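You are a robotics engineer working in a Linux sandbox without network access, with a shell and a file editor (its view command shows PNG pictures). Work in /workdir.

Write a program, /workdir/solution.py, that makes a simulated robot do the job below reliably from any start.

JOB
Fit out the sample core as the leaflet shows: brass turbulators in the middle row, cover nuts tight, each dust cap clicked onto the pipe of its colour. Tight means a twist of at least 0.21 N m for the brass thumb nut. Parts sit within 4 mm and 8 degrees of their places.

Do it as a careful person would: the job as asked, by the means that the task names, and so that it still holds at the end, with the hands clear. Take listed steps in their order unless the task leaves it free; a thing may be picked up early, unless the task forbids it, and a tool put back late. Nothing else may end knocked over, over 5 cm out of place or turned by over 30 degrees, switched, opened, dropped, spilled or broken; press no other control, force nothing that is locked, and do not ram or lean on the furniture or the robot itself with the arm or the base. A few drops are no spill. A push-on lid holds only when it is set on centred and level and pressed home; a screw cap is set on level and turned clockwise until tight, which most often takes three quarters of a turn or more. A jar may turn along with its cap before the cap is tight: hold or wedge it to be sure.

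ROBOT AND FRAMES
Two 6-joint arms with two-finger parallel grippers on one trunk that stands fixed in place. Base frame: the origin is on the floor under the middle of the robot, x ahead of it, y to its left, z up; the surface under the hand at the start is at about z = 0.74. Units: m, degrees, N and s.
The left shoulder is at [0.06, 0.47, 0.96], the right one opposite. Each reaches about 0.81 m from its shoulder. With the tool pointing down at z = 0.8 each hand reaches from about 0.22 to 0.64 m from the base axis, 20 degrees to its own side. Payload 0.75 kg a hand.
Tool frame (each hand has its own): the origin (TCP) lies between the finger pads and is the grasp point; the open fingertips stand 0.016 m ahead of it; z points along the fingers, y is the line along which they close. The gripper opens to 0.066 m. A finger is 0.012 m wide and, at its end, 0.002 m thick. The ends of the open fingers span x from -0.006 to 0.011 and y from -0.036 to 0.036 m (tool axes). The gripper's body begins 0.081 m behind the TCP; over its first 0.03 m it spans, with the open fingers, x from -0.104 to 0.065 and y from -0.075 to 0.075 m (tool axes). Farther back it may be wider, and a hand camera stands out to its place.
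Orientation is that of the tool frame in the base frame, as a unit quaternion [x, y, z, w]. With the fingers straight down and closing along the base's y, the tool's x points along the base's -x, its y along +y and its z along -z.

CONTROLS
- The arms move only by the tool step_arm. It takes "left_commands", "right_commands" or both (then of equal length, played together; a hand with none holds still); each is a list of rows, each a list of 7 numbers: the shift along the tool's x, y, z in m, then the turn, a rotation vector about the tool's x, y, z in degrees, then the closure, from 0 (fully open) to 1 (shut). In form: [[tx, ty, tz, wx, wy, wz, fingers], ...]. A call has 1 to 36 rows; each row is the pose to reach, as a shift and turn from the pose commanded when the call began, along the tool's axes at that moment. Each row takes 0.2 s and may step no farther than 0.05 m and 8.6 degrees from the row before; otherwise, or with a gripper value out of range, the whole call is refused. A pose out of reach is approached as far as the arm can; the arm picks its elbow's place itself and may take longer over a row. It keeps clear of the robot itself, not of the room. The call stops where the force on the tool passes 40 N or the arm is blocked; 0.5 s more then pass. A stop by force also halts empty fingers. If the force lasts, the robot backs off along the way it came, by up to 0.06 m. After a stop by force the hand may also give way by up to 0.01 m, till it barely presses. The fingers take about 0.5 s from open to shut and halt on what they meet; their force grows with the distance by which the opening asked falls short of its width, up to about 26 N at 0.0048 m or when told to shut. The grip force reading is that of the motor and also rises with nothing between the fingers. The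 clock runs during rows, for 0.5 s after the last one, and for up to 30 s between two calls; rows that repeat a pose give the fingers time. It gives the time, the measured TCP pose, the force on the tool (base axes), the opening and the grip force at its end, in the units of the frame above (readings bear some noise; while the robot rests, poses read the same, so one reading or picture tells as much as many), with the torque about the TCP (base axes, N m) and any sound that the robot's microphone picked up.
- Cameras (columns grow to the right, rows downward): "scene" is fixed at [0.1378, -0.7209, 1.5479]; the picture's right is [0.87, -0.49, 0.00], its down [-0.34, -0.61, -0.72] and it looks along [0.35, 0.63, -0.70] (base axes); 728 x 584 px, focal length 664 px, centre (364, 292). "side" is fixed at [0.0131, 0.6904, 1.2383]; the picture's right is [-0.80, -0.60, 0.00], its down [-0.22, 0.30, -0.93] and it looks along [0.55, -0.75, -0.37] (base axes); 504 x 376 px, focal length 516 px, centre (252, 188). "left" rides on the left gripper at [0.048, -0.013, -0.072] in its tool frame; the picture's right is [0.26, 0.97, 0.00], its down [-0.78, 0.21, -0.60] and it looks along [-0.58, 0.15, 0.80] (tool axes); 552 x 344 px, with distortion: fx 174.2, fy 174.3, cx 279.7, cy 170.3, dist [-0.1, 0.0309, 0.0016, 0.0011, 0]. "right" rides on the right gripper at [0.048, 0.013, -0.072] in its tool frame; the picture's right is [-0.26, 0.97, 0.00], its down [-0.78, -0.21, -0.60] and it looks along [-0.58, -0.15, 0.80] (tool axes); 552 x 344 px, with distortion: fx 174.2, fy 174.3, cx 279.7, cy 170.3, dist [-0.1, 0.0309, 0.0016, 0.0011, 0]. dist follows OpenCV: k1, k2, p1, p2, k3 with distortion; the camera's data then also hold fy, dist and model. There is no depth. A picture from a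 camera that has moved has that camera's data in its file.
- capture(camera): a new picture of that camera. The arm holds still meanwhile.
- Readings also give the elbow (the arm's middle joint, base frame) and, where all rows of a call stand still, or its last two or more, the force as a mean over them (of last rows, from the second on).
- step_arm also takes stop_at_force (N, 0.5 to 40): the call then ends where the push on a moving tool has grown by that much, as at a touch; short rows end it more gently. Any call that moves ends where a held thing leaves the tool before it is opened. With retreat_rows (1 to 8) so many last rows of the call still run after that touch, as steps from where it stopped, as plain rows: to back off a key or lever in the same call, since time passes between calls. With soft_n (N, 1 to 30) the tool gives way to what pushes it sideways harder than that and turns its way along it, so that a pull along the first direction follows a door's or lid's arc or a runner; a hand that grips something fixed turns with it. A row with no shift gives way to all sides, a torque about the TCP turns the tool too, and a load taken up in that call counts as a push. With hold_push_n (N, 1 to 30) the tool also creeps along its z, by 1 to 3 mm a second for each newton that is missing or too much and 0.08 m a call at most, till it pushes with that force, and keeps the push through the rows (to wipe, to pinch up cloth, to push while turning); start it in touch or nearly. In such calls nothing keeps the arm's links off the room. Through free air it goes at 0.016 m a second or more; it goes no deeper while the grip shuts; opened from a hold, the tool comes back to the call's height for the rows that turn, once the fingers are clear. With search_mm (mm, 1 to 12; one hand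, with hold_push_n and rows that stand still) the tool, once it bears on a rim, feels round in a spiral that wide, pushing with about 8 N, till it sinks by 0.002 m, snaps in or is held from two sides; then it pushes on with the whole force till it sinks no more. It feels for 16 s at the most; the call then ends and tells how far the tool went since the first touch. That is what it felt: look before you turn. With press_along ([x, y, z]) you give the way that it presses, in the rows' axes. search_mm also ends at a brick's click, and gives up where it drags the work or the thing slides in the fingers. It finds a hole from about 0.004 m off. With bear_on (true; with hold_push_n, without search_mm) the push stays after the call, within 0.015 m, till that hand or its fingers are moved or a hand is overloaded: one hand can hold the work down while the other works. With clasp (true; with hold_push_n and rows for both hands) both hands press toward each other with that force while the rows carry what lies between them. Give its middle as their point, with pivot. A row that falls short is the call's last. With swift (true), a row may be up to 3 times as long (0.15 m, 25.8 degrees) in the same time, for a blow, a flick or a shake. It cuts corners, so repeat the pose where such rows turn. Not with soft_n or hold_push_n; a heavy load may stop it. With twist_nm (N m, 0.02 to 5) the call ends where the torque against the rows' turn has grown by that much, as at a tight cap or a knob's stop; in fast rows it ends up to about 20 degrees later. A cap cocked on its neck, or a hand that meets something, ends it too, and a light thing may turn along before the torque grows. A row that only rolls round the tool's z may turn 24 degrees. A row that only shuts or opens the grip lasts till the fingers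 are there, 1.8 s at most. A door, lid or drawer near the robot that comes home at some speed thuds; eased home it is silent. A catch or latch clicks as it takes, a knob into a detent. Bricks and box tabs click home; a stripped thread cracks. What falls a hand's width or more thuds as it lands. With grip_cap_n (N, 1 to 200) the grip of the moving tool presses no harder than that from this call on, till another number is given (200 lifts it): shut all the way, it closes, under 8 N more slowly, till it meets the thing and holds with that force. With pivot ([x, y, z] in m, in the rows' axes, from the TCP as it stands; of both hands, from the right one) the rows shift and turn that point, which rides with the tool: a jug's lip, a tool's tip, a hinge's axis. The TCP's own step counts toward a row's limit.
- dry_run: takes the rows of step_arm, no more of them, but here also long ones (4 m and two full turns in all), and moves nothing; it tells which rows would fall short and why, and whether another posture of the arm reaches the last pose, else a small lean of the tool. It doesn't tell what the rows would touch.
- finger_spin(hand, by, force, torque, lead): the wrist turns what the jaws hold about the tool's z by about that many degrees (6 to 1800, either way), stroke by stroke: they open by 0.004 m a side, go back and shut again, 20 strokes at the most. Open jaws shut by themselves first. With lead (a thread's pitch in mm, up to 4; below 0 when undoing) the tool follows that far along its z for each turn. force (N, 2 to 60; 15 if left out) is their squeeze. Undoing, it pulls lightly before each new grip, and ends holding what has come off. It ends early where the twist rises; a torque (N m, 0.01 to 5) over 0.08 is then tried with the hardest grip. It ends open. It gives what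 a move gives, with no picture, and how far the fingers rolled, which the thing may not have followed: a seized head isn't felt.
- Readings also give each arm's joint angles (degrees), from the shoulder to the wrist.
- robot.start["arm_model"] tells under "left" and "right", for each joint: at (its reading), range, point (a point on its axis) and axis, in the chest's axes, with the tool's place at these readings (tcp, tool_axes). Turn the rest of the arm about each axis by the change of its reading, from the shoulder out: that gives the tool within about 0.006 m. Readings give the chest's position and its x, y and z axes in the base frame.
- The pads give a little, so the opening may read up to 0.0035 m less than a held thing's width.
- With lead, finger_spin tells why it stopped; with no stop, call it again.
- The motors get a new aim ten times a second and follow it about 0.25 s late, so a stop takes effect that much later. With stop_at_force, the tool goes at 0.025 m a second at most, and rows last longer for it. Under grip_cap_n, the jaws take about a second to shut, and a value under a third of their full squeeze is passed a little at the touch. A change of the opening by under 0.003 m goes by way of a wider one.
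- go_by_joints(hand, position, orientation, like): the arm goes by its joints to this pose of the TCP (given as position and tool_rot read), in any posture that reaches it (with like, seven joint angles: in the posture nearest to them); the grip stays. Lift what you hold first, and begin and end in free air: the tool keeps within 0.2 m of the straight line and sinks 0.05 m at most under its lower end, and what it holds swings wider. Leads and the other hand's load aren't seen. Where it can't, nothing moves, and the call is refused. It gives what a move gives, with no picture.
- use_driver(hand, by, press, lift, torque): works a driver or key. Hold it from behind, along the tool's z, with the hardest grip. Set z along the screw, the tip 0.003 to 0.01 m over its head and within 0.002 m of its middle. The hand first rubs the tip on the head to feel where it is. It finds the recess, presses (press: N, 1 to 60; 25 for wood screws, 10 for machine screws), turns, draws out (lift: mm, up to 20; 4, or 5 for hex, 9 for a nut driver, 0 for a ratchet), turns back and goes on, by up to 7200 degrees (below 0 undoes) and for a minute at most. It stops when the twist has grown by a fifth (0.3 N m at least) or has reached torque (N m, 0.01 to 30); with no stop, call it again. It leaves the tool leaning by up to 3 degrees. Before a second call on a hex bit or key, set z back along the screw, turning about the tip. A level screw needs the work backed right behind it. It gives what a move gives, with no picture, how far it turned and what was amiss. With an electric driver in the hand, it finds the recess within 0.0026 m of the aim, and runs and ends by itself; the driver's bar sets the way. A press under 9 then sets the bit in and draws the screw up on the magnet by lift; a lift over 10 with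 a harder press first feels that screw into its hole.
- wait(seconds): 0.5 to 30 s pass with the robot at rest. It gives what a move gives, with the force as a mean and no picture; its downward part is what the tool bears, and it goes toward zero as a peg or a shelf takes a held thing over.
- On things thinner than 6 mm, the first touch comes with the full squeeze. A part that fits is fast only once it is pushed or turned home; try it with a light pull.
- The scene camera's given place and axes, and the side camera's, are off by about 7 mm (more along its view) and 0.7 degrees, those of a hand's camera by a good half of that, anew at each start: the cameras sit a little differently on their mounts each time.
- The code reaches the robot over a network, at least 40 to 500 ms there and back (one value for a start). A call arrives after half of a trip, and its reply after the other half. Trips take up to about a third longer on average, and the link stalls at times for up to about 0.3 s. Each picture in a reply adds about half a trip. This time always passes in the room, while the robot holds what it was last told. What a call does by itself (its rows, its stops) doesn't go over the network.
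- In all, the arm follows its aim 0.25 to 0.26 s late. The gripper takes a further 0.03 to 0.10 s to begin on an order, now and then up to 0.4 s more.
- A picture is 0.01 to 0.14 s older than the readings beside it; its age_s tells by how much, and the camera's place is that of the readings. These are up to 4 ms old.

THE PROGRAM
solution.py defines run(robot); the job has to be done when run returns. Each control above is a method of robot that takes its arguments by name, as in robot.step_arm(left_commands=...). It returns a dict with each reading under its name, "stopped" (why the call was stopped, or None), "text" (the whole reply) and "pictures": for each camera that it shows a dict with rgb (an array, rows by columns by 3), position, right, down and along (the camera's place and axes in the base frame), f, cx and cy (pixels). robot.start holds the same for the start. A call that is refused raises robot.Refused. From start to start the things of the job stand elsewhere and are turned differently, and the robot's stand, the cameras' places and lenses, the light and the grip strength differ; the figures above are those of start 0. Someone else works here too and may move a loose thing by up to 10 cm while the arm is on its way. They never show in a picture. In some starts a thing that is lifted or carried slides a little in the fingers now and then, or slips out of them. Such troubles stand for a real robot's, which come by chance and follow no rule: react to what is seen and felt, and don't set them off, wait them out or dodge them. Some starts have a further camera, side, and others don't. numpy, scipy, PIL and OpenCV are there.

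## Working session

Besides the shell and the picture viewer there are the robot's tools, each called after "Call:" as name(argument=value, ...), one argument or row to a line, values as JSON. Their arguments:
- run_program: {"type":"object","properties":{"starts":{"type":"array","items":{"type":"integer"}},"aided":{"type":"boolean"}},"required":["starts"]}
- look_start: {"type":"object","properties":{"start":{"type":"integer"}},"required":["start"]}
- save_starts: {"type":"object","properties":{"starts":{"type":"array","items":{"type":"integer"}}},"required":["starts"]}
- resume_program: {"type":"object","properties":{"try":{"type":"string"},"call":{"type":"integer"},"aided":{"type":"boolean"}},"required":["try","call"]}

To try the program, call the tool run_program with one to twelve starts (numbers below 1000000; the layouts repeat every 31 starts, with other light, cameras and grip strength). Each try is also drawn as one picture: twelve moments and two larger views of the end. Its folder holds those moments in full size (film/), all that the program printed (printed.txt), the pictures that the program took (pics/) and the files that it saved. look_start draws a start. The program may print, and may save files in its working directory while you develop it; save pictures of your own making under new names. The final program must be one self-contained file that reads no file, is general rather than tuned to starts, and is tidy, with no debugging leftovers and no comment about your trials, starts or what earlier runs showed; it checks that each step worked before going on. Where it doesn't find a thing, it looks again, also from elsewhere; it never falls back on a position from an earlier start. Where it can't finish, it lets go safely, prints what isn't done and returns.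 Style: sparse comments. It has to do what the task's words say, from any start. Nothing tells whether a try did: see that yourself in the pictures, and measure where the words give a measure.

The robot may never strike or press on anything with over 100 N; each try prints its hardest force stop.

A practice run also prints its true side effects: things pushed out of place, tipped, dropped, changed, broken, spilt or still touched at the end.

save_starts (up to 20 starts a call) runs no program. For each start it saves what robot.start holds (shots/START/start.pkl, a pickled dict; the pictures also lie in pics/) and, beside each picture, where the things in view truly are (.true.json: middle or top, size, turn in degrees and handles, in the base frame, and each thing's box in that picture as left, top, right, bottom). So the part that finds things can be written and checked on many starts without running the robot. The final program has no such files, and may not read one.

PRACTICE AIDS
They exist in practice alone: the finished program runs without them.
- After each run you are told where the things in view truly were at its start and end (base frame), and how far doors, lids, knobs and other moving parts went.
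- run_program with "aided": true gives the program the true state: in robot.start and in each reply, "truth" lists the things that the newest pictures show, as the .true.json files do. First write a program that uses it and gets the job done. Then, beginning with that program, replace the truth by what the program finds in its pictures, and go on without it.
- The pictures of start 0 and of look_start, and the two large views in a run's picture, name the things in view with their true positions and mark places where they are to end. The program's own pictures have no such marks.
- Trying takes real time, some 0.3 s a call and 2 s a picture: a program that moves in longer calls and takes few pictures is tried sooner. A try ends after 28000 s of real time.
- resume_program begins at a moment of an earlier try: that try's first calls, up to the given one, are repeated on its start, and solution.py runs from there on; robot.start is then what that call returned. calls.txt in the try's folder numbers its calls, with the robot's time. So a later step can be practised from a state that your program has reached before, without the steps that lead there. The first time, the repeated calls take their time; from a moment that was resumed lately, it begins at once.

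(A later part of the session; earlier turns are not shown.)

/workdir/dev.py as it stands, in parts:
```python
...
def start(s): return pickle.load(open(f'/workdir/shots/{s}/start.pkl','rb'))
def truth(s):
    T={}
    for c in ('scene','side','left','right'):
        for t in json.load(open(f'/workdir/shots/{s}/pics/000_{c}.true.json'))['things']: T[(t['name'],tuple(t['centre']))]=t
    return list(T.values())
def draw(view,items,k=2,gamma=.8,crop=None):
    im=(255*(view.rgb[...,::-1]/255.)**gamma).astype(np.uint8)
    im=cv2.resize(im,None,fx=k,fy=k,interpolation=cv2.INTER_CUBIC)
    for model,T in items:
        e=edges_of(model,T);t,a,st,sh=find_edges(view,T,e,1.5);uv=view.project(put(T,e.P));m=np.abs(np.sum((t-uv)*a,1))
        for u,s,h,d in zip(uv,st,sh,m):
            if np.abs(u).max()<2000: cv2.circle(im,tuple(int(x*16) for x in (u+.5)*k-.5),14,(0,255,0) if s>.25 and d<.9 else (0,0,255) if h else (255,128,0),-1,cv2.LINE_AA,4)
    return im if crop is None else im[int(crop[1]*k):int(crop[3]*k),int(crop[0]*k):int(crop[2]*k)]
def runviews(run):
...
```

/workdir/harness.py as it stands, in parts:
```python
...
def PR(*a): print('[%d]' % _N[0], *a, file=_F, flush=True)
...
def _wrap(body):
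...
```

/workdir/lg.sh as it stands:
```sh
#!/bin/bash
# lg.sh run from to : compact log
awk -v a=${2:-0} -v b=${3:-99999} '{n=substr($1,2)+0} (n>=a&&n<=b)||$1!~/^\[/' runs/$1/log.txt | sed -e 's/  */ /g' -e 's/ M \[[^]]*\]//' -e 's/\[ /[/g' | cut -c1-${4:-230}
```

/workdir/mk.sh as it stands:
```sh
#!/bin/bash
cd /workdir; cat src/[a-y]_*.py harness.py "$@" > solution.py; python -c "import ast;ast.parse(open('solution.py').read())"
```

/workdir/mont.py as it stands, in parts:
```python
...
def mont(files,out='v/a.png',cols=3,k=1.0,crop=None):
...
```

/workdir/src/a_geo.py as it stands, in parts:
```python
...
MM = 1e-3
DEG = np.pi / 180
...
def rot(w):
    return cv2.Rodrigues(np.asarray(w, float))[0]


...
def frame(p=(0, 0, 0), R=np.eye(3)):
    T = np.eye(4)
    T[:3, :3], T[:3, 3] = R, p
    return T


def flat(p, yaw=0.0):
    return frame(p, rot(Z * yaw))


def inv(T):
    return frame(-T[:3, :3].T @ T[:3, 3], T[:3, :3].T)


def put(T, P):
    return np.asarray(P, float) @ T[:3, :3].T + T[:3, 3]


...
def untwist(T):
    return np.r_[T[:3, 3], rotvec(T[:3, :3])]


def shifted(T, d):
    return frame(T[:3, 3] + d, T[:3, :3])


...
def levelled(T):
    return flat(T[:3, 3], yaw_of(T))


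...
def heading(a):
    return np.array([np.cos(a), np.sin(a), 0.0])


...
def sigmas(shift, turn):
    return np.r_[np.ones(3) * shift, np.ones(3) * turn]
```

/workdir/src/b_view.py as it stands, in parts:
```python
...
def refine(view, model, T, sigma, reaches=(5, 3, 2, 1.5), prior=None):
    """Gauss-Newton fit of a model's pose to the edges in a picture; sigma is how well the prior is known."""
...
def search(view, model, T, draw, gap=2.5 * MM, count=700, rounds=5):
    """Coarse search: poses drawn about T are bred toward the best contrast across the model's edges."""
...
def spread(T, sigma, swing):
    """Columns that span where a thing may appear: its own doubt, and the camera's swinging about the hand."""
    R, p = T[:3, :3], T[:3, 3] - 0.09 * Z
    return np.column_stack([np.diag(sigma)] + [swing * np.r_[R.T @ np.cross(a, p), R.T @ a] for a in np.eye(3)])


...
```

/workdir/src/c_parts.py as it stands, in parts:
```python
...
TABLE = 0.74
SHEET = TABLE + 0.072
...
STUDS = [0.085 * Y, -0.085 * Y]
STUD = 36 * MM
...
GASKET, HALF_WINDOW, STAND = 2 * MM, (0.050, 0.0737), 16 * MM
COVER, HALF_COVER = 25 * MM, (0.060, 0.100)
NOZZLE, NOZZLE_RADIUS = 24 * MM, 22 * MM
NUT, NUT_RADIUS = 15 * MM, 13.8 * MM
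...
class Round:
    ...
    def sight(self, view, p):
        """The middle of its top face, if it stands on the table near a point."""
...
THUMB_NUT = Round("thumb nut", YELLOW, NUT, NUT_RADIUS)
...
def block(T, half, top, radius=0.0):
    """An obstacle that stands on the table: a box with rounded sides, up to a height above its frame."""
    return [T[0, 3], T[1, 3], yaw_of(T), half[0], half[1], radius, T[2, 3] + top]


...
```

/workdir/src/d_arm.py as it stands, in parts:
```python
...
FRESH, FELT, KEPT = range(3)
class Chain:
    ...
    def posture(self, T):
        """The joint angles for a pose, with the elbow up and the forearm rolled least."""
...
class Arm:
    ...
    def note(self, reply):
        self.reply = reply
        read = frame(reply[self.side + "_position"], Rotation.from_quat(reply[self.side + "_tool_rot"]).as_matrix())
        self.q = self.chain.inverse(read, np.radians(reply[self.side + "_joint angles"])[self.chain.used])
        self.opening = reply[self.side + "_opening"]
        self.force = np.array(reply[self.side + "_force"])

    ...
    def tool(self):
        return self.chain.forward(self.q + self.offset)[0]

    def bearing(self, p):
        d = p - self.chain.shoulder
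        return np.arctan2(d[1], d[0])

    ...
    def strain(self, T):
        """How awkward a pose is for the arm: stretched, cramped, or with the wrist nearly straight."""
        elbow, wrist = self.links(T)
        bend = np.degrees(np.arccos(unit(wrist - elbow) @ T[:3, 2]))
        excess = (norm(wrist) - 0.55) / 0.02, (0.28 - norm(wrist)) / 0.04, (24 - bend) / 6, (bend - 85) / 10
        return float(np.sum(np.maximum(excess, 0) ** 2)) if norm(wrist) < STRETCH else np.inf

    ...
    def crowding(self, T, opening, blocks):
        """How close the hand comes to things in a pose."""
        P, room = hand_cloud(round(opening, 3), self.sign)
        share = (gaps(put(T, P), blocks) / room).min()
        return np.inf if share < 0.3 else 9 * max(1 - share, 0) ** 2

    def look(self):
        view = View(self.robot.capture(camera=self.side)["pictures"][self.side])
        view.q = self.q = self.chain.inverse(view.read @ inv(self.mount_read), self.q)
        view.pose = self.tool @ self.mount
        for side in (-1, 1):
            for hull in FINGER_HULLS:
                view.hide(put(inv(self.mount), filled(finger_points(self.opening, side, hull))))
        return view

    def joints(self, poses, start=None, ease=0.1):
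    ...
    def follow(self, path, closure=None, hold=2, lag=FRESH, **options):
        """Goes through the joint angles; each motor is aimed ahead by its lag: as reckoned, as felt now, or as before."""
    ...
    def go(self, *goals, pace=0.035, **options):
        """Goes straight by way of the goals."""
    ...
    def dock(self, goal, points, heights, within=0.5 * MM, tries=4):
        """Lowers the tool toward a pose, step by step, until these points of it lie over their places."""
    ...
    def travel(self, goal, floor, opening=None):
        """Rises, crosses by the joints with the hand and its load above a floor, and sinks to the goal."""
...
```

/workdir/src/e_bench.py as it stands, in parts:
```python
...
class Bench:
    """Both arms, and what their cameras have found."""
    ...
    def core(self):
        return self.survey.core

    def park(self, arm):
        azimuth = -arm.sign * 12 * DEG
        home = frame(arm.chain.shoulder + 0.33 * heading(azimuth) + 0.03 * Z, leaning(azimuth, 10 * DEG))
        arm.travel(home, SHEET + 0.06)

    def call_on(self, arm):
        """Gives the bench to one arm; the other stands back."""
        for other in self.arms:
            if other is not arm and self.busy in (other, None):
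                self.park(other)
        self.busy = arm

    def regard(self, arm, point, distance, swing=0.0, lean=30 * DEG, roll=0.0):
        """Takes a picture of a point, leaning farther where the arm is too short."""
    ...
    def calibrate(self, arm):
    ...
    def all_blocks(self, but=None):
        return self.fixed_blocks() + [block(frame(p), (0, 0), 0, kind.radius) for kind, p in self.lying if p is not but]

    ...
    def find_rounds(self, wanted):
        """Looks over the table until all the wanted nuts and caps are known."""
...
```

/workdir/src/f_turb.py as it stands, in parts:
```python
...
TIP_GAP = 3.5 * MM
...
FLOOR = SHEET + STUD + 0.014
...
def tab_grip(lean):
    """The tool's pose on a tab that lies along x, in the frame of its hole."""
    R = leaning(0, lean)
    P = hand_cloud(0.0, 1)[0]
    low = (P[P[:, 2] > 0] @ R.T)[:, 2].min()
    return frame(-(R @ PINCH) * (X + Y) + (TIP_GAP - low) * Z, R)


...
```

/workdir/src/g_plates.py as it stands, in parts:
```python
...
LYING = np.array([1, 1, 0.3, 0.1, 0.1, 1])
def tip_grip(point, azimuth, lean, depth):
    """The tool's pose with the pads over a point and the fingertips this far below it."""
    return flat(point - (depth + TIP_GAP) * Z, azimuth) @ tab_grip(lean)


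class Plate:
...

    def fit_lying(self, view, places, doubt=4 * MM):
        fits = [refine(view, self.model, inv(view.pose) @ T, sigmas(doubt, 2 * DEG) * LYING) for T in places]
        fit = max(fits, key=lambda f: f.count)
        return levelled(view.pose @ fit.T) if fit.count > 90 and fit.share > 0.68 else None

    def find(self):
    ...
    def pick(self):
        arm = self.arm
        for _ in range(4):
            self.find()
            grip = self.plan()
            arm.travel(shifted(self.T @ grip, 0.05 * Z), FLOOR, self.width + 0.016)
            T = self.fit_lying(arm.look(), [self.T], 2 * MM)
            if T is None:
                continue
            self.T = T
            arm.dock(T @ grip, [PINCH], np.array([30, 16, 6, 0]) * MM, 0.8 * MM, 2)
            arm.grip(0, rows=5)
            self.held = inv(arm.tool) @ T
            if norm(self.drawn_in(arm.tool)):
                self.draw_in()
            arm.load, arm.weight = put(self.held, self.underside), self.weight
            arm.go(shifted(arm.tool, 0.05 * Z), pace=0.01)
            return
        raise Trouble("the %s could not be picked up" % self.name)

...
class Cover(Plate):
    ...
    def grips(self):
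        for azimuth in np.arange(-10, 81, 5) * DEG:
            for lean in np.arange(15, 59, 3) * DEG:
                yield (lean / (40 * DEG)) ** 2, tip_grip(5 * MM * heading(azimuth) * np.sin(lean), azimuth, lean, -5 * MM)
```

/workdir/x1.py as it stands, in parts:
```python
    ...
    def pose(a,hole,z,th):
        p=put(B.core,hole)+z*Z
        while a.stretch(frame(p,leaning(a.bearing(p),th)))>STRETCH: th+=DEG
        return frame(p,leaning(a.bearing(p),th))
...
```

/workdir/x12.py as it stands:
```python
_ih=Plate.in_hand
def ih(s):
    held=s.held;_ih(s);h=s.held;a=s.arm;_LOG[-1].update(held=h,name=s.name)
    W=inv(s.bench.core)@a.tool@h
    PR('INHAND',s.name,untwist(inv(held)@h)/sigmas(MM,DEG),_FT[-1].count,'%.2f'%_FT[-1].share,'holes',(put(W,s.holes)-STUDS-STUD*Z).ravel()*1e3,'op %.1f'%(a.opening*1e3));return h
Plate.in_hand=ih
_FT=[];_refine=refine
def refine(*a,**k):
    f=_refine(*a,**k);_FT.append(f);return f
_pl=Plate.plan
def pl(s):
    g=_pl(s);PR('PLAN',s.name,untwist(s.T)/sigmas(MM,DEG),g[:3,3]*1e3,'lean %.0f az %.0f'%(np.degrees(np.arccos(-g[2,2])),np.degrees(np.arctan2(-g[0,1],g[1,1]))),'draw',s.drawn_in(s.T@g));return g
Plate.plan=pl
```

View /workdir/start0/pics/000_scene.png

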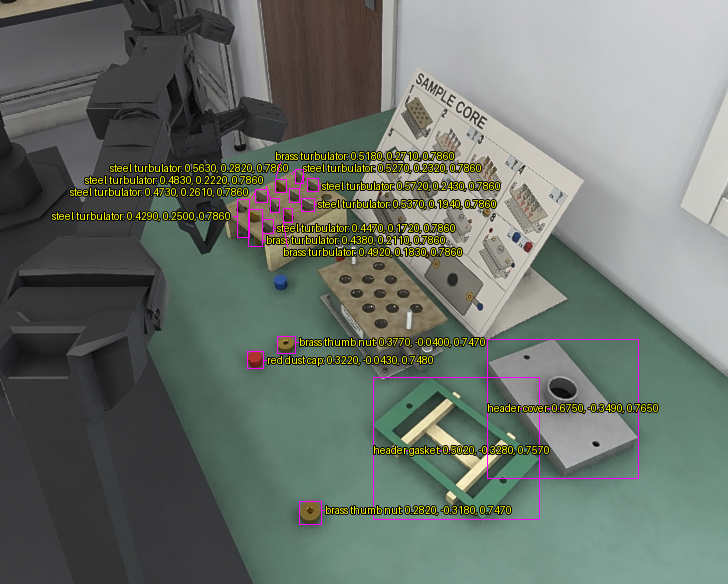

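```bash
cd /workdir; cat mont.py; ls runs | tail -30; ls runs/026_start4 runs/026_start4/film; python - <<'E'
import pickle,numpy as np
np.set_printoptions(precision=3,suppress=True,linewidth=200)
c=pickle.load(open('cores.pkl','rb'))
print(type(c)); 
try:
    for k in list(c)[:31]: print(k, np.round(np.array(c[k]).ravel(),3)[:16])
except Exception as e: print(e, c[:2])
E
```

```text
import sys,cv2,numpy as np
def mont(files,out='v/a.png',cols=3,k=1.0,crop=None):
    ims=[]
    for f in files:
        im=cv2.imread(f) if isinstance(f,str) else f
        if crop: im=im[crop[1]:crop[3],crop[0]:crop[2]]
        im=cv2.resize(im,None,fx=k,fy=k,interpolation=cv2.INTER_CUBIC if k>1 else cv2.INTER_AREA)
        if isinstance(f,str): cv2.putText(im,f.split('/')[-1][:-4],(4,16),0,.55,(0,255,255),1)
        ims.append(im)
    H=max(i.shape[0] for i in ims);W=max(i.shape[1] for i in ims)
    ims=[cv2.copyMakeBorder(i,0,H-i.shape[0]+2,0,W-i.shape[1]+2,cv2.BORDER_CONSTANT) for i in ims]
    while len(ims)%cols: ims.append(np.zeros_like(ims[0]))
    cv2.imwrite(out,np.vstack([np.hstack(ims[i:i+cols]) for i in range(0,len(ims),cols)]))
if __name__=='__main__':
    import argparse
    a=argparse.ArgumentParser();a.add_argument('f',nargs='+');a.add_argument('-o',default='v/a.png');a.add_argument('-c',type=int,default=3);a.add_argument('-k',type=float,default=1);a.add_argument('-r',type=int,nargs=4)
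    a=a.parse_args();mont(a.f,a.o,a.c,a.k,a.r)
009_start0
010_start0
010_start9
011_start0
011_start9
012_start0
013_start0
014_start0
015_start0
016_start0
017_start0
018_start0
018_start16
018_start4
018_start8
019_start4
019_start8
020_start4
020_start8
021_start0
021_start4
022_start0
022_start6
023_start6
024_start6
025_start0
025_start6
026_start14
026_start25
026_start4
runs/026_start4:
calls.txt
film
film.png
log.pkl
log.txt
pics
printed.txt
solution.py

runs/026_start4/film:
00_0s.png
01_17s.png
02_31s.png
03_48s.png
04_60s.png
05_78s.png
06_90s.png
07_106s.png
08_120s.png
09_141s.png
10_160s.png
11_190s.png
<class 'dict'>
0 [ 0.54  -0.066 -1.   ]
1 [0.59  0.034 1.   ]
2 [ 0.536 -0.076 -1.   ]
3 [ 0.536 -0.032 -1.   ]
4 [ 0.634  0.026 -1.   ]
5 [ 0.528 -0.018 -1.   ]
6 [ 0.532 -0.07  -1.   ]
7 [ 0.55  -0.044 -1.   ]
8 [ 0.592 -0.05   1.   ]
9 [ 0.548 -0.062 -1.   ]
10 [ 0.594  0.014 -1.   ]
11 [ 0.536  0.03  -1.   ]
12 [0.54  0.022 1.   ]
13 [ 0.53  -0.076 -1.   ]
14 [ 0.542 -0.07   1.   ]
15 [ 0.58  -0.006  1.   ]
16 [ 0.538 -0.064 -1.   ]
17 [ 0.542  0.034 -1.   ]
18 [0.544 0.044 1.   ]
19 [ 0.534 -0.048  1.   ]
20 [0.53  0.042 0.   ]
21 [ 0.574 -0.02  -1.   ]
22 [ 0.532 -0.026 -1.   ]
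23 [ 0.534 -0.066 -1.   ]
24 [ 0.524 -0.142 -1.   ]
25 [ 0.53 -0.02 -1.  ]
26 [0.54  0.042 1.   ]
27 [ 0.532 -0.072 -1.   ]
28 [ 0.516 -0.062  1.   ]
29 [ 0.546 -0.022  1.   ]
30 [ 0.586 -0.058  0.   ]
```

```bash
cd /workdir; cat > t40.py <<'E'
from dev import *
C=pickle.load(open('cores.pkl','rb'))
for k,c in C.items():
    row=[]
    for sy in(1,-1):
        p=np.array([c[0],c[1]+.085*sy]);row+=[np.hypot(p[0]-.06,p[1]-.47),np.hypot(p[0]-.06,p[1]+.47)]
    for sy in(1,-1):
        p=np.array([c[0],c[1]+.135*sy]);row+=[np.hypot(p[0]-.06,p[1]-.47),np.hypot(p[0]-.06,p[1]+.47)]
    T=truth(k)
    o=[(t['name'].split()[0],np.round(t['centre'][:2],2).tolist()) for t in T if 'nut' in t['name'] or 'cap' in t['name']]
    print(k,c[:2],'stud+ L,R / stud- L,R / pipe+ / pipe-',np.round(row,2),o)
s=start(0);m=s['arm_model']['left'];print(m['range'],m['at'])
E
python t40.py; ls runs/006_start4/pics | head -80; cat runs/026_start4/calls.txt | tail -30
```

```text
0 (np.float64(0.54), np.float64(-0.06599999999999998)) stud+ L,R / stud- L,R / pipe+ / pipe- [0.66 0.69 0.78 0.58 0.63 0.72 0.83 0.55] [('brass', [0.38, -0.04]), ('brass', [0.28, -0.32]), ('red', [0.32, -0.04])]
1 (np.float64(0.59), np.float64(0.03400000000000003)) stud+ L,R / stud- L,R / pipe+ / pipe- [0.64 0.79 0.74 0.68 0.61 0.83 0.78 0.65] [('brass', [0.44, 0.08]), ('brass', [0.47, 0.02]), ('red', [0.39, -0.01])]
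2 (np.float64(0.536), np.float64(-0.07599999999999998)) stud+ L,R / stud- L,R / pipe+ / pipe- [0.66 0.68 0.79 0.57 0.63 0.71 0.83 0.54] [('brass', [0.37, -0.04]), ('brass', [0.41, -0.14]), ('red', [0.4, 0.02])]
3 (np.float64(0.536), np.float64(-0.03199999999999997)) stud+ L,R / stud- L,R / pipe+ / pipe- [0.63 0.71 0.76 0.59 0.6  0.74 0.8  0.56] [('brass', [0.36, -0.04]), ('brass', [0.42, -0.11]), ('red', [0.41, -0.02])]
4 (np.float64(0.634), np.float64(0.026000000000000023)) stud+ L,R / stud- L,R / pipe+ / pipe- [0.68 0.82 0.78 0.71 0.65 0.85 0.82 0.68] [('brass', [0.52, 0.02]), ('brass', [0.35, -0.13]), ('red', [0.52, -0.05])]
5 (np.float64(0.528), np.float64(-0.01799999999999996)) stud+ L,R / stud- L,R / pipe+ / pipe- [0.62 0.71 0.74 0.59 0.59 0.75 0.78 0.57] [('brass', [0.4, 0.01]), ('brass', [0.42, -0.13]), ('red', [0.28, -0.0])]
6 (np.float64(0.532), np.float64(-0.06999999999999998)) stud+ L,R / stud- L,R / pipe+ / pipe- [0.66 0.68 0.78 0.57 0.62 0.71 0.82 0.54] [('brass', [0.26, -0.18]), ('brass', [0.39, -0.05]), ('red', [0.34, -0.16])]
7 (np.float64(0.55), np.float64(-0.043999999999999984)) stud+ L,R / stud- L,R / pipe+ / pipe- [0.65 0.71 0.77 0.6  0.62 0.74 0.81 0.57] [('brass', [0.34, -0.33]), ('brass', [0.37, -0.18]), ('red', [0.4, -0.09])]
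8 (np.float64(0.592), np.float64(-0.04999999999999999)) stud+ L,R / stud- L,R / pipe+ / pipe- [0.69 0.73 0.81 0.63 0.66 0.77 0.84 0.6 ] [('brass', [0.42, -0.11]), ('brass', [0.56, -0.23]), ('red', [0.47, -0.08])]
9 (np.float64(0.548), np.float64(-0.06199999999999997)) stud+ L,R / stud- L,R / pipe+ / pipe- [0.66 0.69 0.79 0.59 0.63 0.73 0.83 0.56] [('brass', [0.37, -0.04]), ('brass', [0.42, -0.1]), ('red', [0.47, 0.07])]
10 (np.float64(0.594), np.float64(0.014000000000000012)) stud+ L,R / stud- L,R / pipe+ / pipe- [0.65 0.78 0.76 0.67 0.62 0.82 0.8  0.64] [('brass', [0.49, -0.03]), ('brass', [0.42, -0.06]), ('red', [0.5, 0.11])]
11 (np.float64(0.536), np.float64(0.030000000000000027)) stud+ L,R / stud- L,R / pipe+ / pipe- [0.59 0.75 0.71 0.63 0.57 0.79 0.75 0.6 ] [('brass', [0.41, 0.02]), ('brass', [0.41, -0.08]), ('red', [0.39, 0.09])]
12 (np.float64(0.54), np.float64(0.02200000000000002)) stud+ L,R / stud- L,R / pipe+ / pipe- [0.6  0.75 0.72 0.63 0.57 0.79 0.76 0.6 ] [('brass', [0.41, -0.05]), ('brass', [0.37, 0.11]), ('red', [0.37, 0.04])]
13 (np.float64(0.53), np.float64(-0.07599999999999998)) stud+ L,R / stud- L,R / pipe+ / pipe- [0.66 0.67 0.79 0.56 0.62 0.71 0.83 0.54] [('brass', [0.36, -0.1]), ('brass', [0.43, -0.1]), ('red', [0.35, -0.16])]
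14 (np.float64(0.542), np.float64(-0.06999999999999998)) stud+ L,R / stud- L,R / pipe+ / pipe- [0.66 0.68 0.79 0.58 0.63 0.72 0.83 0.55] [('brass', [0.54, -0.22]), ('brass', [0.34, -0.06]), ('red', [0.42, -0.19])]
15 (np.float64(0.5800000000000001), np.float64(-0.006000000000000005)) stud+ L,R / stud- L,R / pipe+ / pipe- [0.65 0.76 0.76 0.64 0.62 0.79 0.8  0.62] [('brass', [0.54, -0.17]), ('brass', [0.37, -0.01]), ('red', [0.46, -0.08])]
16 (np.float64(0.538), np.float64(-0.06399999999999997)) stud+ L,R / stud- L,R / pipe+ / pipe- [0.66 0.69 0.78 0.58 0.62 0.72 0.82 0.55] [('brass', [0.38, -0.11]), ('brass', [0.42, -0.22]), ('red', [0.42, -0.02])]
17 (np.float64(0.542), np.float64(0.03400000000000003)) stud+ L,R / stud- L,R / pipe+ / pipe- [0.6  0.76 0.71 0.64 0.57 0.8  0.75 0.61] [('brass', [0.43, 0.09]), ('brass', [0.43, 0.03]), ('red', [0.38, -0.1])]
18 (np.float64(0.544), np.float64(0.04400000000000004)) stud+ L,R / stud- L,R / pipe+ / pipe- [0.59 0.77 0.7  0.65 0.56 0.81 0.74 0.61] [('brass', [0.38, 0.13]), ('brass', [0.52, -0.13]), ('red', [0.43, 0.05])]
19 (np.float64(0.534), np.float64(-0.04799999999999999)) stud+ L,R / stud- L,R / pipe+ / pipe- [0.64 0.69 0.77 0.58 0.61 0.73 0.81 0.55] [('brass', [0.44, -0.09]), ('brass', [0.35, -0.06]), ('red', [0.47, 0.07])]
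20 (np.float64(0.53), np.float64(0.04200000000000004)) stud+ L,R / stud- L,R / pipe+ / pipe- [0.58 0.76 0.7  0.64 0.55 0.8  0.73 0.6 ] [('brass', [0.38, -0.05]), ('brass', [0.55, -0.16]), ('red', [0.44, -0.03])]
21 (np.float64(0.5740000000000001), np.float64(-0.019999999999999962)) stud+ L,R / stud- L,R / pipe+ / pipe- [0.65 0.74 0.77 0.63 0.62 0.78 0.81 0.6 ] [('brass', [0.48, -0.05]), ('brass', [0.48, -0.11]), ('red', [0.48, 0.0])]
22 (np.float64(0.532), np.float64(-0.025999999999999968)) stud+ L,R / stud- L,R / pipe+ / pipe- [0.63 0.71 0.75 0.59 0.59 0.75 0.79 0.56] [('brass', [0.25, -0.15]), ('brass', [0.38, -0.08]), ('red', [0.35, -0.19])]
23 (np.float64(0.534), np.float64(-0.06599999999999998)) stud+ L,R / stud- L,R / pipe+ / pipe- [0.65 0.68 0.78 0.57 0.62 0.72 0.82 0.55] [('brass', [0.4, -0.09]), ('brass', [0.41, -0.16]), ('red', [0.41, -0.04])]
24 (np.float64(0.524), np.float64(-0.142)) stud+ L,R / stud- L,R / pipe+ / pipe- [0.7  0.62 0.84 0.52 0.67 0.66 0.88 0.5 ] [('brass', [0.54, -0.28]), ('brass', [0.43, -0.22]), ('red', [0.34, -0.21])]
25 (np.float64(0.53), np.float64(-0.019999999999999962)) stud+ L,R / stud- L,R / pipe+ / pipe- [0.62 0.71 0.74 0.6  0.59 0.75 0.78 0.57] [('brass', [0.29, -0.09]), ('brass', [0.48, -0.16]), ('red', [0.4, 0.04])]
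26 (np.float64(0.54), np.float64(0.04200000000000004)) stud+ L,R / stud- L,R / pipe+ / pipe- [0.59 0.77 0.7  0.64 0.56 0.81 0.74 0.61] [('brass', [0.42, 0.0]), ('brass', [0.39, -0.08]), ('red', [0.37, -0.01])]
27 (np.float64(0.532), np.float64(-0.07199999999999998)) stud+ L,R / stud- L,R / pipe+ / pipe- [0.66 0.68 0.78 0.57 0.62 0.71 0.83 0.54] [('brass', [0.43, -0.1]), ('brass', [0.38, -0.12]), ('red', [0.38, -0.07])]
28 (np.float64(0.516), np.float64(-0.06199999999999997)) stud+ L,R / stud- L,R / pipe+ / pipe- [0.64 0.67 0.77 0.56 0.6  0.71 0.81 0.53] [('brass', [0.32, -0.31]), ('brass', [0.43, -0.1]), ('red', [0.35, -0.19])]
29 (np.float64(0.546), np.float64(-0.021999999999999964)) stud+ L,R / stud- L,R / pipe+ / pipe- [0.63 0.72 0.75 0.61 0.6  0.76 0.79 0.58] [('brass', [0.4, -0.0]), ('brass', [0.46, -0.03]), ('red', [0.33, -0.04])]
30 (np.float64(0.5860000000000001), np.float64(-0.057999999999999996)) stud+ L,R / stud- L,R / pipe+ / pipe- [0.69 0.72 0.81 0.62 0.66 0.76 0.85 0.59] [('brass', [0.47, -0.11]), ('brass', [0.49, -0.24]), ('red', [0.46, -0.04])]
[[-175.0, 175.0], [-104.0, 70.0], [0.0, 0.0], [2.0, 178.0], [-175.0, 175.0], [-105.0, 126.0], [-175.0, 175.0]] [50.27, 7.8, 0.0, 77.72, -0.01, 95.1, 50.21]
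000_left.json
000_left.png
000_right.json
000_right.png
000_scene.json
000_scene.png
000_side.json
000_side.png
004_left.json
004_left.png
006_left.json
006_left.png
009_left.json
009_left.png
011_left.json
011_left.png
014_left.json
014_left.png
016_left.json
016_left.png
019_left.json
019_left.png
021_left.json
021_left.png
024_left.json
024_left.png
086_left.json
086_left.png
089_left.json
089_left.png
091_left.json
091_left.png
093_left.json
093_left.png
096_left.json
096_left.png
098_left.json
098_left.png
100_left.json
100_left.png
104_right.json
104_right.png
107_right.json
107_right.png
109_right.json
109_right.png
111_right.json
111_right.png
114_right.json
114_right.png
116_right.json
116_right.png
118_right.json
118_right.png
121_right.json
121_right.png
123_right.json
123_right.png
151_right.json
151_right.png
153_right.json
153_right.png
157_right.json
157_right.png
159_right.json
159_right.png
161_right.json
161_right.png
164_right.json
164_right.png
167_right.json
167_right.png
169_right.json
169_right.png
172_right.json
172_right.png
174_right.json
174_right.png
178_right.json
178_right.png
90 141.6 s capture
91 143.0 s step_arm
92 144.0 s step_arm
93 145.1 s step_arm
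94 146.3 s step_arm
95 146.5 s capture
96 147.6 s step_arm
97 148.7 s step_arm
98 149.7 s step_arm
99 150.7 s step_arm
100 151.8 s step_arm
101 153.2 s step_arm
102 153.4 s capture
103 155.3 s step_arm
104 155.5 s capture
105 160.3 s step_arm
106 160.4 s capture
107 162.6 s step_arm
108 162.7 s capture
109 168.1 s step_arm
110 168.2 s capture
111 174.0 s step_arm
112 174.1 s capture
113 179.5 s step_arm
114 179.6 s capture
115 181.1 s step_arm
116 183.2 s step_arm
117 186.1 s step_arm
118 186.2 s capture
119 190.2 s step_arm
```

```bash
cd /workdir; ./lg.sh 026_start25 | grep -v ' mv ' | tail -12; cat > t41.py <<'E'
from dev import *
L,V=runviews('026_start25')
out=[]
tr=[t for t in truth(25) if 'cover' in t['name']][0];print(tr)
T0=flat([*tr['centre'][:2],TABLE+COVER],tr.get('turn',tr.get('yaw',0))*DEG)
for v in V[-8:-4]:
    fits=[refine(v,cover_model,inv(v.pose)@T,sigmas(4*MM,2*DEG)*LYING) for T in (T0,T0@flat(0,90*DEG))]
    f=max(fits,key=lambda f:f.count);print(v.n,f.count,f.share,untwist(v.pose@f.T)/sigmas(MM,DEG))
    out.append(draw(v,[(cover_model,f.T)],1.4))
mont(out,cols=2)
E
python t41.py
```

```text
 try: body(_Rb(robot))
 ~~~~^^^^^^^^^^^^
 File "solution.py", line 1548, in body
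 P(B).fit();B.regard(R,B.core[:3,3],.22)
 ~~~~~~~~^^
 File "solution.py", line 1440, in fit
 self.pick()
 ~~~~~~~~~^^
 File "solution.py", line 1404, in pick
 raise Trouble("the %s could not be picked up" % self.name)
<run_path>.Trouble: the cover could not be picked up

{'name': 'header cover', 'centre': [0.734, -0.293, 0.765], 'size': [0.2, 0.12, 0.05], 'yaw': -93.0, 'tilt': 0, 'foot_top_z': [0.74, 0.79], 'box': [213, 213, 267, 245]}
62 281 1.0 [ 721.99 -296.5   765.35   -0.01    0.01   -2.64]
64 56 0.33136094674556216 [ 731.   -295.44  764.8    -0.     -0.     -2.39]
66 290 0.9830508474576272 [ 722.39 -297.01  765.74    0.03    0.05   -2.53]
68 55 0.3254437869822485 [ 731.51 -295.38  764.79    0.04    0.04   -2.22]
```

View /workdir/v/a.png

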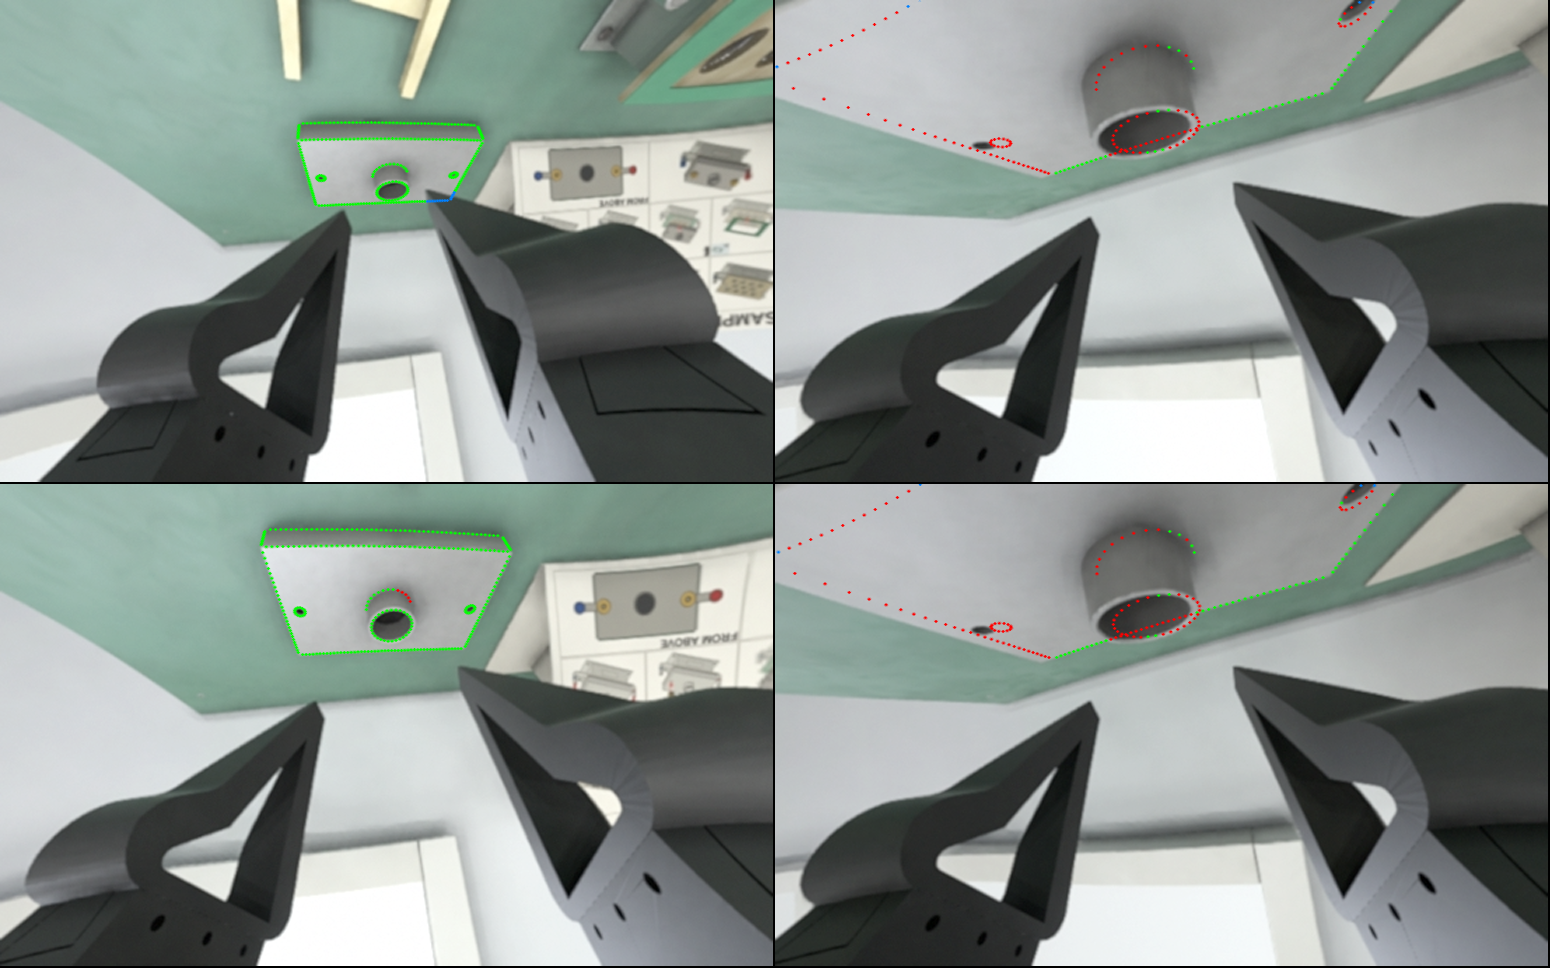

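```bash
cd /workdir; cat runs/026_start25/printed.txt | tail; cat > t41.py <<'E'
from dev import *
L,V=runviews('026_start25')
out=[]
T0=flat([.722,-.2965,TABLE+COVER],-2.6*DEG)
for v in V[-8:-4]:
    f=refine(v,cover_model,inv(v.pose)@T0,sigmas(2*MM,2*DEG)*LYING)
    print(v.n,f.count,f.share,untwist(v.pose@f.T)/sigmas(MM,DEG),{t:(int(f.found[f.tag==t].sum()),int(f.shown[f.tag==t].sum())) for t in range(6)})
    out.append(draw(v,[(cover_model,f.T)],1.4))
mont(out[1::2],cols=2)
E
python t41.py;./lg.sh 026_start25 | grep PLAN
```

```text
<run_path>.Trouble: the cover could not be picked up
62 281 1.0 [ 721.98 -296.51  765.33   -0.01    0.02   -2.63] {0: (140, 140), 1: (28, 28), 2: (49, 49), 3: (20, 20), 4: (30, 30), 5: (14, 14)}
64 20 0.1360544217687075 [ 723.71 -295.86  765.15    0.02   -0.01   -1.99] {0: (11, 86), 1: (2, 17), 2: (0, 0), 3: (0, 0), 4: (3, 30), 5: (4, 14)}
66 290 0.9830508474576272 [ 722.46 -297.06  765.59    0.03    0.04   -2.53] {0: (154, 154), 1: (28, 28), 2: (49, 49), 3: (20, 20), 4: (30, 30), 5: (9, 14)}
68 18 0.125 [ 722.71 -295.8   765.25    0.04   -0.     -1.86] {0: (11, 86), 1: (0, 14), 2: (0, 0), 3: (0, 0), 4: (2, 30), 5: (5, 14)}
[29] PLAN gasket [544.46 -320.21 758. 0. 0. -11.6 ] [-2.42 -86.85 9.5 ] lean 18 az -0 draw [-0. -0. -0.]
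[62] PLAN cover [721.84 -296.52 765. 0. 0. -2.64] [-6.08 0.53 19. ] lean 54 az -5 draw [-0.1 -0.03 -0. ]
[66] PLAN cover [722.34 -297.03 765. 0. 0. -2.53] [-6.08 0.53 19. ] lean 54 az -5 draw [-0.1 -0.03 -0. ]
[70] PLAN cover [722.38 -296.76 765. 0. 0. -2.53] [-6.08 0.53 19. ] lean 54 az -5 draw [-0.1 -0.03 -0. ]
[74] PLAN cover [722.11 -296.94 765. 0. 0. -2.56] [-6.08 0.53 19. ] lean 54 az -5 draw [-0.1 -0.03 -0. ]
```

View /workdir/v/a.png

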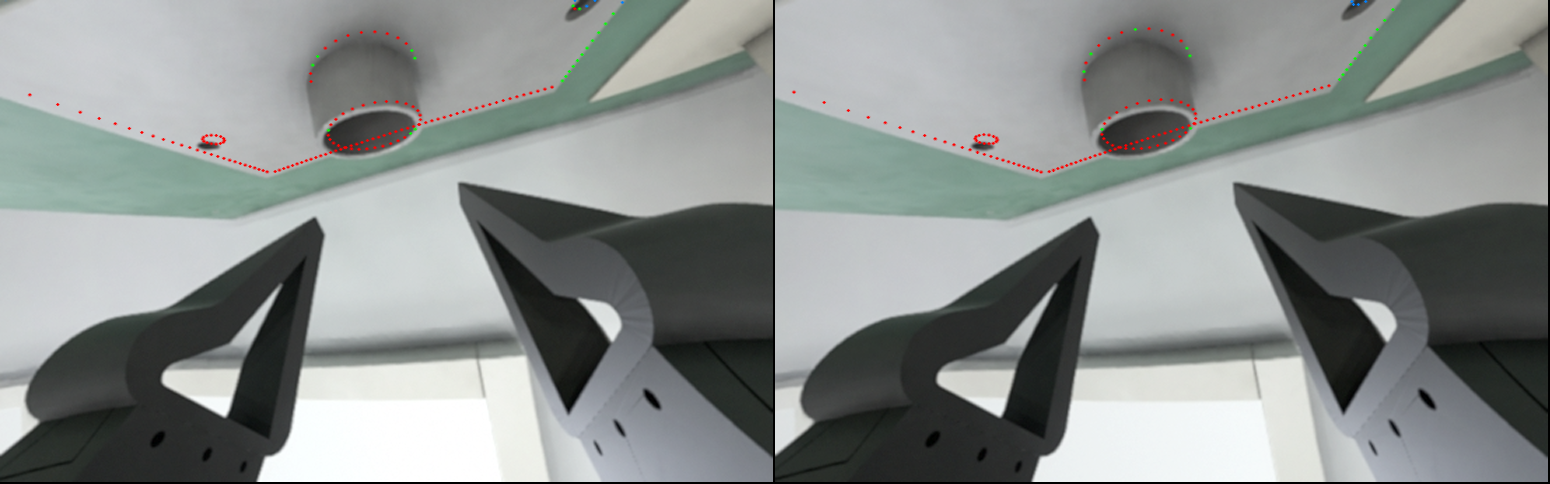

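```bash
cd /workdir; cat > t41.py <<'E'
from dev import *
L,V=runviews('026_start25')
out=[]
T0=flat([.722,-.2965,TABLE+COVER],-2.6*DEG)
for v in V[-8:-4]:
    T=inv(v.pose)@T0
    T=search(v,cover_model,T,spread(T,sigmas(3*MM,DEG)*LYING,1*DEG),1.5*MM)
    f=refine(v,cover_model,T,sigmas(4*MM,2*DEG))
    print(v.n,v.q/DEG,f.count,f.share,untwist(v.pose@f.T)/sigmas(MM,DEG),{t:(int(f.found[f.tag==t].sum()),int(f.shown[f.tag==t].sum())) for t in range(6)})
    out.append(draw(v,[(cover_model,f.T)],1.4))
for v in V[:12]: print(v.n,v.q/DEG)
print(L['arms']['right']['offset']/DEG)
E
python t41.py;./lg.sh 026_start25 62 66
```

```text
62 [16.05 18.77 95.93  1.22 31.93  3.89] 281 1.0 [ 721.61 -296.47  765.68   -0.09    0.11   -2.72] {0: (140, 140), 1: (28, 28), 2: (49, 49), 3: (20, 20), 4: (30, 30), 5: (14, 14)}
64 [ 21.47  52.07  67.11 -66.36  22.3   87.8 ] 124 0.8211920529801324 [ 723.16 -298.51  767.95   -0.12   -0.27   -2.63] {0: (72, 87), 1: (20, 20), 2: (0, 0), 3: (0, 0), 4: (27, 30), 5: (5, 14)}
66 [14.76 32.73 72.92  1.05 40.93  4.24] 290 0.9830508474576272 [ 722.2  -297.04  765.99    0.08    0.18   -2.52] {0: (154, 154), 1: (28, 28), 2: (49, 49), 3: (20, 20), 4: (30, 30), 5: (9, 14)}
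68 [ 21.38  52.18  66.9  -65.95  22.19  87.34] 123 0.8145695364238411 [ 723.1  -298.55  768.1    -0.11   -0.29   -2.51] {0: (72, 87), 1: (19, 20), 2: (0, 0), 3: (0, 0), 4: (27, 30), 5: (5, 14)}
9 [43.19 23.41 78.27  0.   45.38  0.03]
11 [43.43 26.62 87.71  1.67 23.92  2.13]
13 [ 35.4   38.84  59.72  21.74  56.84 -44.6 ]
15 [ 29.2   25.81  87.35  44.55  40.36 -95.94]
17 [ 44.62   0.27 115.94  -0.86  16.12  35.39]
19 [46.29 36.33 50.21 -2.72 71.43 -8.78]
21 [ 52.2   38.88  59.52 -18.91  57.93  50.19]
23 [ 57.89  27.73  88.38 -47.08  37.04 104.35]
25 [44.14 35.18 71.37  0.79 39.58  4.66]
27 [50.84 14.63 97.29  1.26 50.47  4.08]
29 [ 23.94 -14.55 139.17   1.58  22.37   3.3 ]
31 [ 10.91  26.35 103.8  -11.09  30.22  35.89]
[-0.   -0.6   1.   -1.15  2.86 -4.14]
[62] PLAN cover [721.84 -296.52 765. 0. 0. -2.64] [-6.08 0.53 19. ] lean 54 az -5 draw [-0.1 -0.03 -0. ]
[63] mv r 11 [715.28 -296.04 834.54] q [21. 52. 67. -67. 22. 88.] lag [-0.06 -0.38 -0.97 0.19 -0.1 -0.3 ] F [-5. -2.4 2.9] op 60.3 0.0 t 101.3 
[65] mv r 11 [638.55 -317.82 926.64] q [15. 33. 73. 1. 41. 4.] lag [-0.2 -3.04 0.53 0.17 -0.29 -0.16] F [8.8 2.9 -0.5] op 60.3 0.1 t 104.7 
[66] PLAN cover [722.34 -297.03 765. 0. 0. -2.53] [-6.08 0.53 19. ] lean 54 az -5 draw [-0.1 -0.03 -0. ]
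 File "solution.py", line 1523, in run
 try: body(_Rb(robot))
 ~~~~^^^^^^^^^^^^
 File "solution.py", line 1548, in body
 P(B).fit();B.regard(R,B.core[:3,3],.22)
 ~~~~~~~~^^
 File "solution.py", line 1440, in fit
 self.pick()
 ~~~~~~~~~^^
 File "solution.py", line 1404, in pick
 raise Trouble("the %s could not be picked up" % self.name)
<run_path>.Trouble: the cover could not be picked up
```

```bash
cd /workdir; python - <<'E'
import re
p='src/g_plates.py';s=open(p).read()
s=s.replace('''    def fit_lying(self, view, places, doubt=4 * MM):
        fits = [refine(view, self.model, inv(view.pose) @ T, sigmas(doubt, 2 * DEG) * LYING) for T in places]
        fit = max(fits, key=lambda f: f.count)
        return levelled(view.pose @ fit.T) if fit.count > 90 and fit.share > 0.68 else None
''','''    def fit_lying(self, view, places):
        fits = [refine(view, self.model, inv(view.pose) @ T, sigmas(4 * MM, 2 * DEG) * LYING) for T in places]
        fit = max(fits, key=lambda f: f.count)
        return levelled(view.pose @ fit.T) if fit.count > 90 and fit.share > 0.68 else None

    def appears(self, view, T):
        """Where the part, expected at T, appears to lie from the arm's present posture."""
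        T = inv(view.pose) @ T
        T = search(view, self.model, T, spread(T, sigmas(2.5 * MM, DEG) * (1, 1, 1, 0.1, 0.1, 1), 0.3 * DEG), 1.5 * MM, 400)
        fit = refine(view, self.model, T, sigmas(4 * MM, 0.5 * DEG), (3, 2, 1.5))
        return levelled(view.pose @ fit.T) if fit.count > 60 and fit.share > 0.55 else None
''')
s=s.replace("T = self.fit_lying(arm.look(), [self.T], 2 * MM)","T = self.appears(arm.look(), self.T)")
s=s.replace('''                yield (lean / (40 * DEG)) ** 2, tip_grip(5 * MM * heading(azimuth) * np.sin(lean), azimuth, lean, -5 * MM)
''','''                yield (lean / (40 * DEG)) ** 2, tip_grip(5 * MM * heading(azimuth) * np.sin(lean), azimuth, lean, -5 * MM)

    def fit(self):
        super().fit()
        top = self.bench.core @ frame(self.seat * Z)
        self.bench.standing += [block(top, HALF_COVER, 0), block(top, (0, 0), NOZZLE, NOZZLE_RADIUS)]
''')
open(p,'w').write(s)

p='src/d_arm.py';s=open(p).read()
s=s.replace('''    def look(self):
''','''    def face(self, p, grip, blocks, opening_of, cost_of=lambda azimuth: 0, lift=0.06):
        """The cheapest azimuth for a grip on an upright thing at a point: cost and azimuth."""
        options = []
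        for turn in np.arange(-110, 111, 5) * DEG:
            azimuth = self.bearing(p) + turn
            T = flat(p, azimuth) @ grip
            cost = cost_of(azimuth) + (turn / (70 * DEG)) ** 2 + max(self.strain(T), self.strain(shifted(T, lift * Z)))
            options.append((cost, azimuth, T))
        best = (np.inf, None)
        for cost, azimuth, T in sorted(options, key=lambda option: option[0]):
            if cost >= best[0]:
                break
            best = min(best, (cost + self.crowding(T, opening_of(azimuth), blocks), azimuth), key=lambda o: o[0])
        return best

    def look(self):
''')
open(p,'w').write(s)
E
cat > src/h_small.py <<'E'


# ---------------------------------------------------------------- nuts and caps

PAD = np.array([2.5 * MM, 0, 10 * MM])
LEANS = np.arange(0, 55, 3) * DEG


@functools.cache
def side_grip(lean, depth):
    """The tool's pose on an upright round thing, in the frame of its top face, with the fingertips this far down it."""
    T = tab_grip(lean)
    return frame(-(T[:3, :3] @ PAD) * (X + Y) + (T[2, 3] - TIP_GAP - depth) * Z, T[:3, :3])


class Fitting:
    """A nut or a cap on its way from the table to its place."""

    def __init__(self, bench, kind, place):
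        self.bench, self.kind, self.place = bench, kind, place
        self.wide = 2 * kind.radius + 0.014
        self.held = None

    def grip(self, lean):
        return side_grip(lean, self.depth)

    def face(self, arm, p, lean, but=None, wide=None):
        return arm.face(p, self.grip(lean), self.bench.all_blocks(but), lambda _: wide or self.wide)

    def pick(self, arm, p, lean, azimuth):
        self.bench.call_on(arm)
        arm.travel(flat(p + 0.04 * Z, azimuth) @ self.grip(lean), FLOOR + 0.02, self.wide)
        seen = self.kind.sight(arm.look(), p)
        if seen is None:
            return False
        T = flat(seen, azimuth)
        arm.dock(T @ self.grip(lean), [PAD], np.array([26, 14, 5, 0]) * MM, 0.8 * MM, 2)
        arm.grip(0, rows=5)
        self.held = inv(arm.tool) @ T
        self.held[1, 3] = 0
        arm.load = put(self.held, [-self.kind.height * Z])
        self.bench.lying = [(kind, q) for kind, q in self.bench.lying if q is not p]
        arm.go(shifted(arm.tool, 0.04 * Z), pace=0.012)
        return True

    def in_hand(self, arm):
        view = arm.look()
        fit = refine(view, self.kind.model, inv(arm.mount) @ self.held, np.r_[2 * MM, 0.4 * MM, 2 * MM, DEG, 3 * DEG, 1e-3])
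        self.held = arm.mount @ fit.T
        return view


class Nut(Fitting):
    depth = 10 * MM

    def arc(self, arm, lean):
        """The azimuths through which the hand can swing about the stud, clockwise."""
        blocks, runs = self.bench.all_blocks(), [[]]
        for azimuth in arm.bearing(self.place) + np.arange(66, -67, -3) * DEG:
            T = flat(self.place, azimuth) @ self.grip(lean)
            if arm.strain(shifted(T, 0.012 * Z)) + arm.crowding(T, self.wide, blocks) < 3.3:
                runs[-1].append(azimuth)
            else:
                runs.append([])
        return max(runs, key=len)
E
cat > x15.py <<'E'
def TR(rb,name='nut'):
    return [(np.round(np.array(t['centre'])*1e3,1).tolist(),t['yaw'],t['tilt']) for t in (rb.truth or []) if name in t['name']]
def body(robot):
    B=Bench(robot);L,R=B.arms
    B.calibrate(R)
    PR('core',untwist(B.core)/sigmas(MM,DEG))
    PR(B.find_rounds([THUMB_NUT,THUMB_NUT]),[(k.name,p*1e3) for k,p in B.lying])
    for P in(Gasket,Cover):
        P(B).fit();B.regard(R,B.core[:3,3],.22)
    place=put(B.core,STUDS[1]+(GASKET+COVER+NUT)*Z)
    N=Nut(B,THUMB_NUT,place)
    vert=R.strain(flat(place+.02*Z,0)@N.grip(0))<1.5
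    arcs={l:N.arc(R,l) for l in LEANS};PR('arcs',[(round(l/DEG),len(a)*3) for l,a in arcs.items()])
    opts=[]
    for k,p in B.lying:
        if k is THUMB_NUT:
            for l in ([0.] if vert else LEANS[6:]):
                c,az=N.face(R,p,l,p);opts.append((c-len(arcs[l])/6,l,az,p))
    c,l,az,p=min(opts,key=lambda o:o[0]);PR('NUTPLAN',c,l/DEG,az/DEG,p*1e3,vert)
    arc=arcs[l]
    PR('PICK',N.pick(R,p,l,az),TR(robot))
    h=N.held;N.in_hand(R);PR('NUTHAND',untwist(inv(h)@N.held)/sigmas(MM,DEG),_FT[-1].count,_FT[-1].share,TR(robot),(R.tool@N.held)[:3,3]*1e3)
    a0=R.bearing(place) if vert else arc[0]
    top=put(B.core,STUDS[1]+(STUD+NUT)*Z)
    def at(z,a): return flat(top+z*Z,a)@inv(N.held@frame(R=rot(Z*-yaw0)))
    yaw0=0
    R.travel(at(.025,a0),SHEET+.07)
    h=N.held;v=N.in_hand(R);PR('NUTHAND',untwist(inv(h)@N.held)/sigmas(MM,DEG),_FT[-1].count,_FT[-1].share,TR(robot),(R.tool@N.held)[:3,3]*1e3)
    T=Cover(B).appears(v,B.core@frame((GASKET+COVER)*Z));PR('APPEARS',None if T is None else (put(T,STUDS[1]+(STUD+NUT-GASKET-COVER)*Z)-top)*1e3,_FT[-1].count,_FT[-1].share)
    if T is not None: top=put(T,STUDS[1]+(STUD+NUT-GASKET-COVER)*Z)
    foot=put(N.held,[-NUT*Z])
    def show(w):
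        R.look();PR(w,((R.tool@N.held)[:3,3]-top)*1e3,'op %.1f'%(R.opening*1e3),TR(robot))
    R.dock(at(0,a0),foot,np.array([14,8,4,2])*MM,.4*MM,3);show('DOCK')
    for z in (-2,-6,-10):
        R.go(at(z*MM,a0),pace=.003,lag=KEPT);show('DOWN')
    if vert:
        for i in range(8):
            R.note(robot.finger_spin(hand='right',by=180 if i<3 else 720,force=15,torque=.22,lead=1.25));PR(R.reply['text'][-600:]);R.aim=R.q;show('SPIN')
    else:
        for i in range(14):
            z=((R.tool@N.held)[2,3]-top[2])
            R.follow(R.joints([at(z-(3*MM if i<3 else 0),a) for a in arc[::2]]),lag=FELT if i==0 else FRESH);show('STROKE')
            z=((R.tool@N.held)[2,3]-top[2])
            R.grip(2*NUT_RADIUS+.010,rows=2)
            R.follow(R.joints([at(z,a) for a in arc[::2][::-1]]));show('BACK')
            R.grip(0,rows=3)
    R.grip(N.wide);R.go(shifted(R.tool,.05*Z));B.regard(R,top,.15)
    B.park(R)
run=_wrap(body)
E
./mk.sh x12.py x15.py
```

```text
(no output)
```

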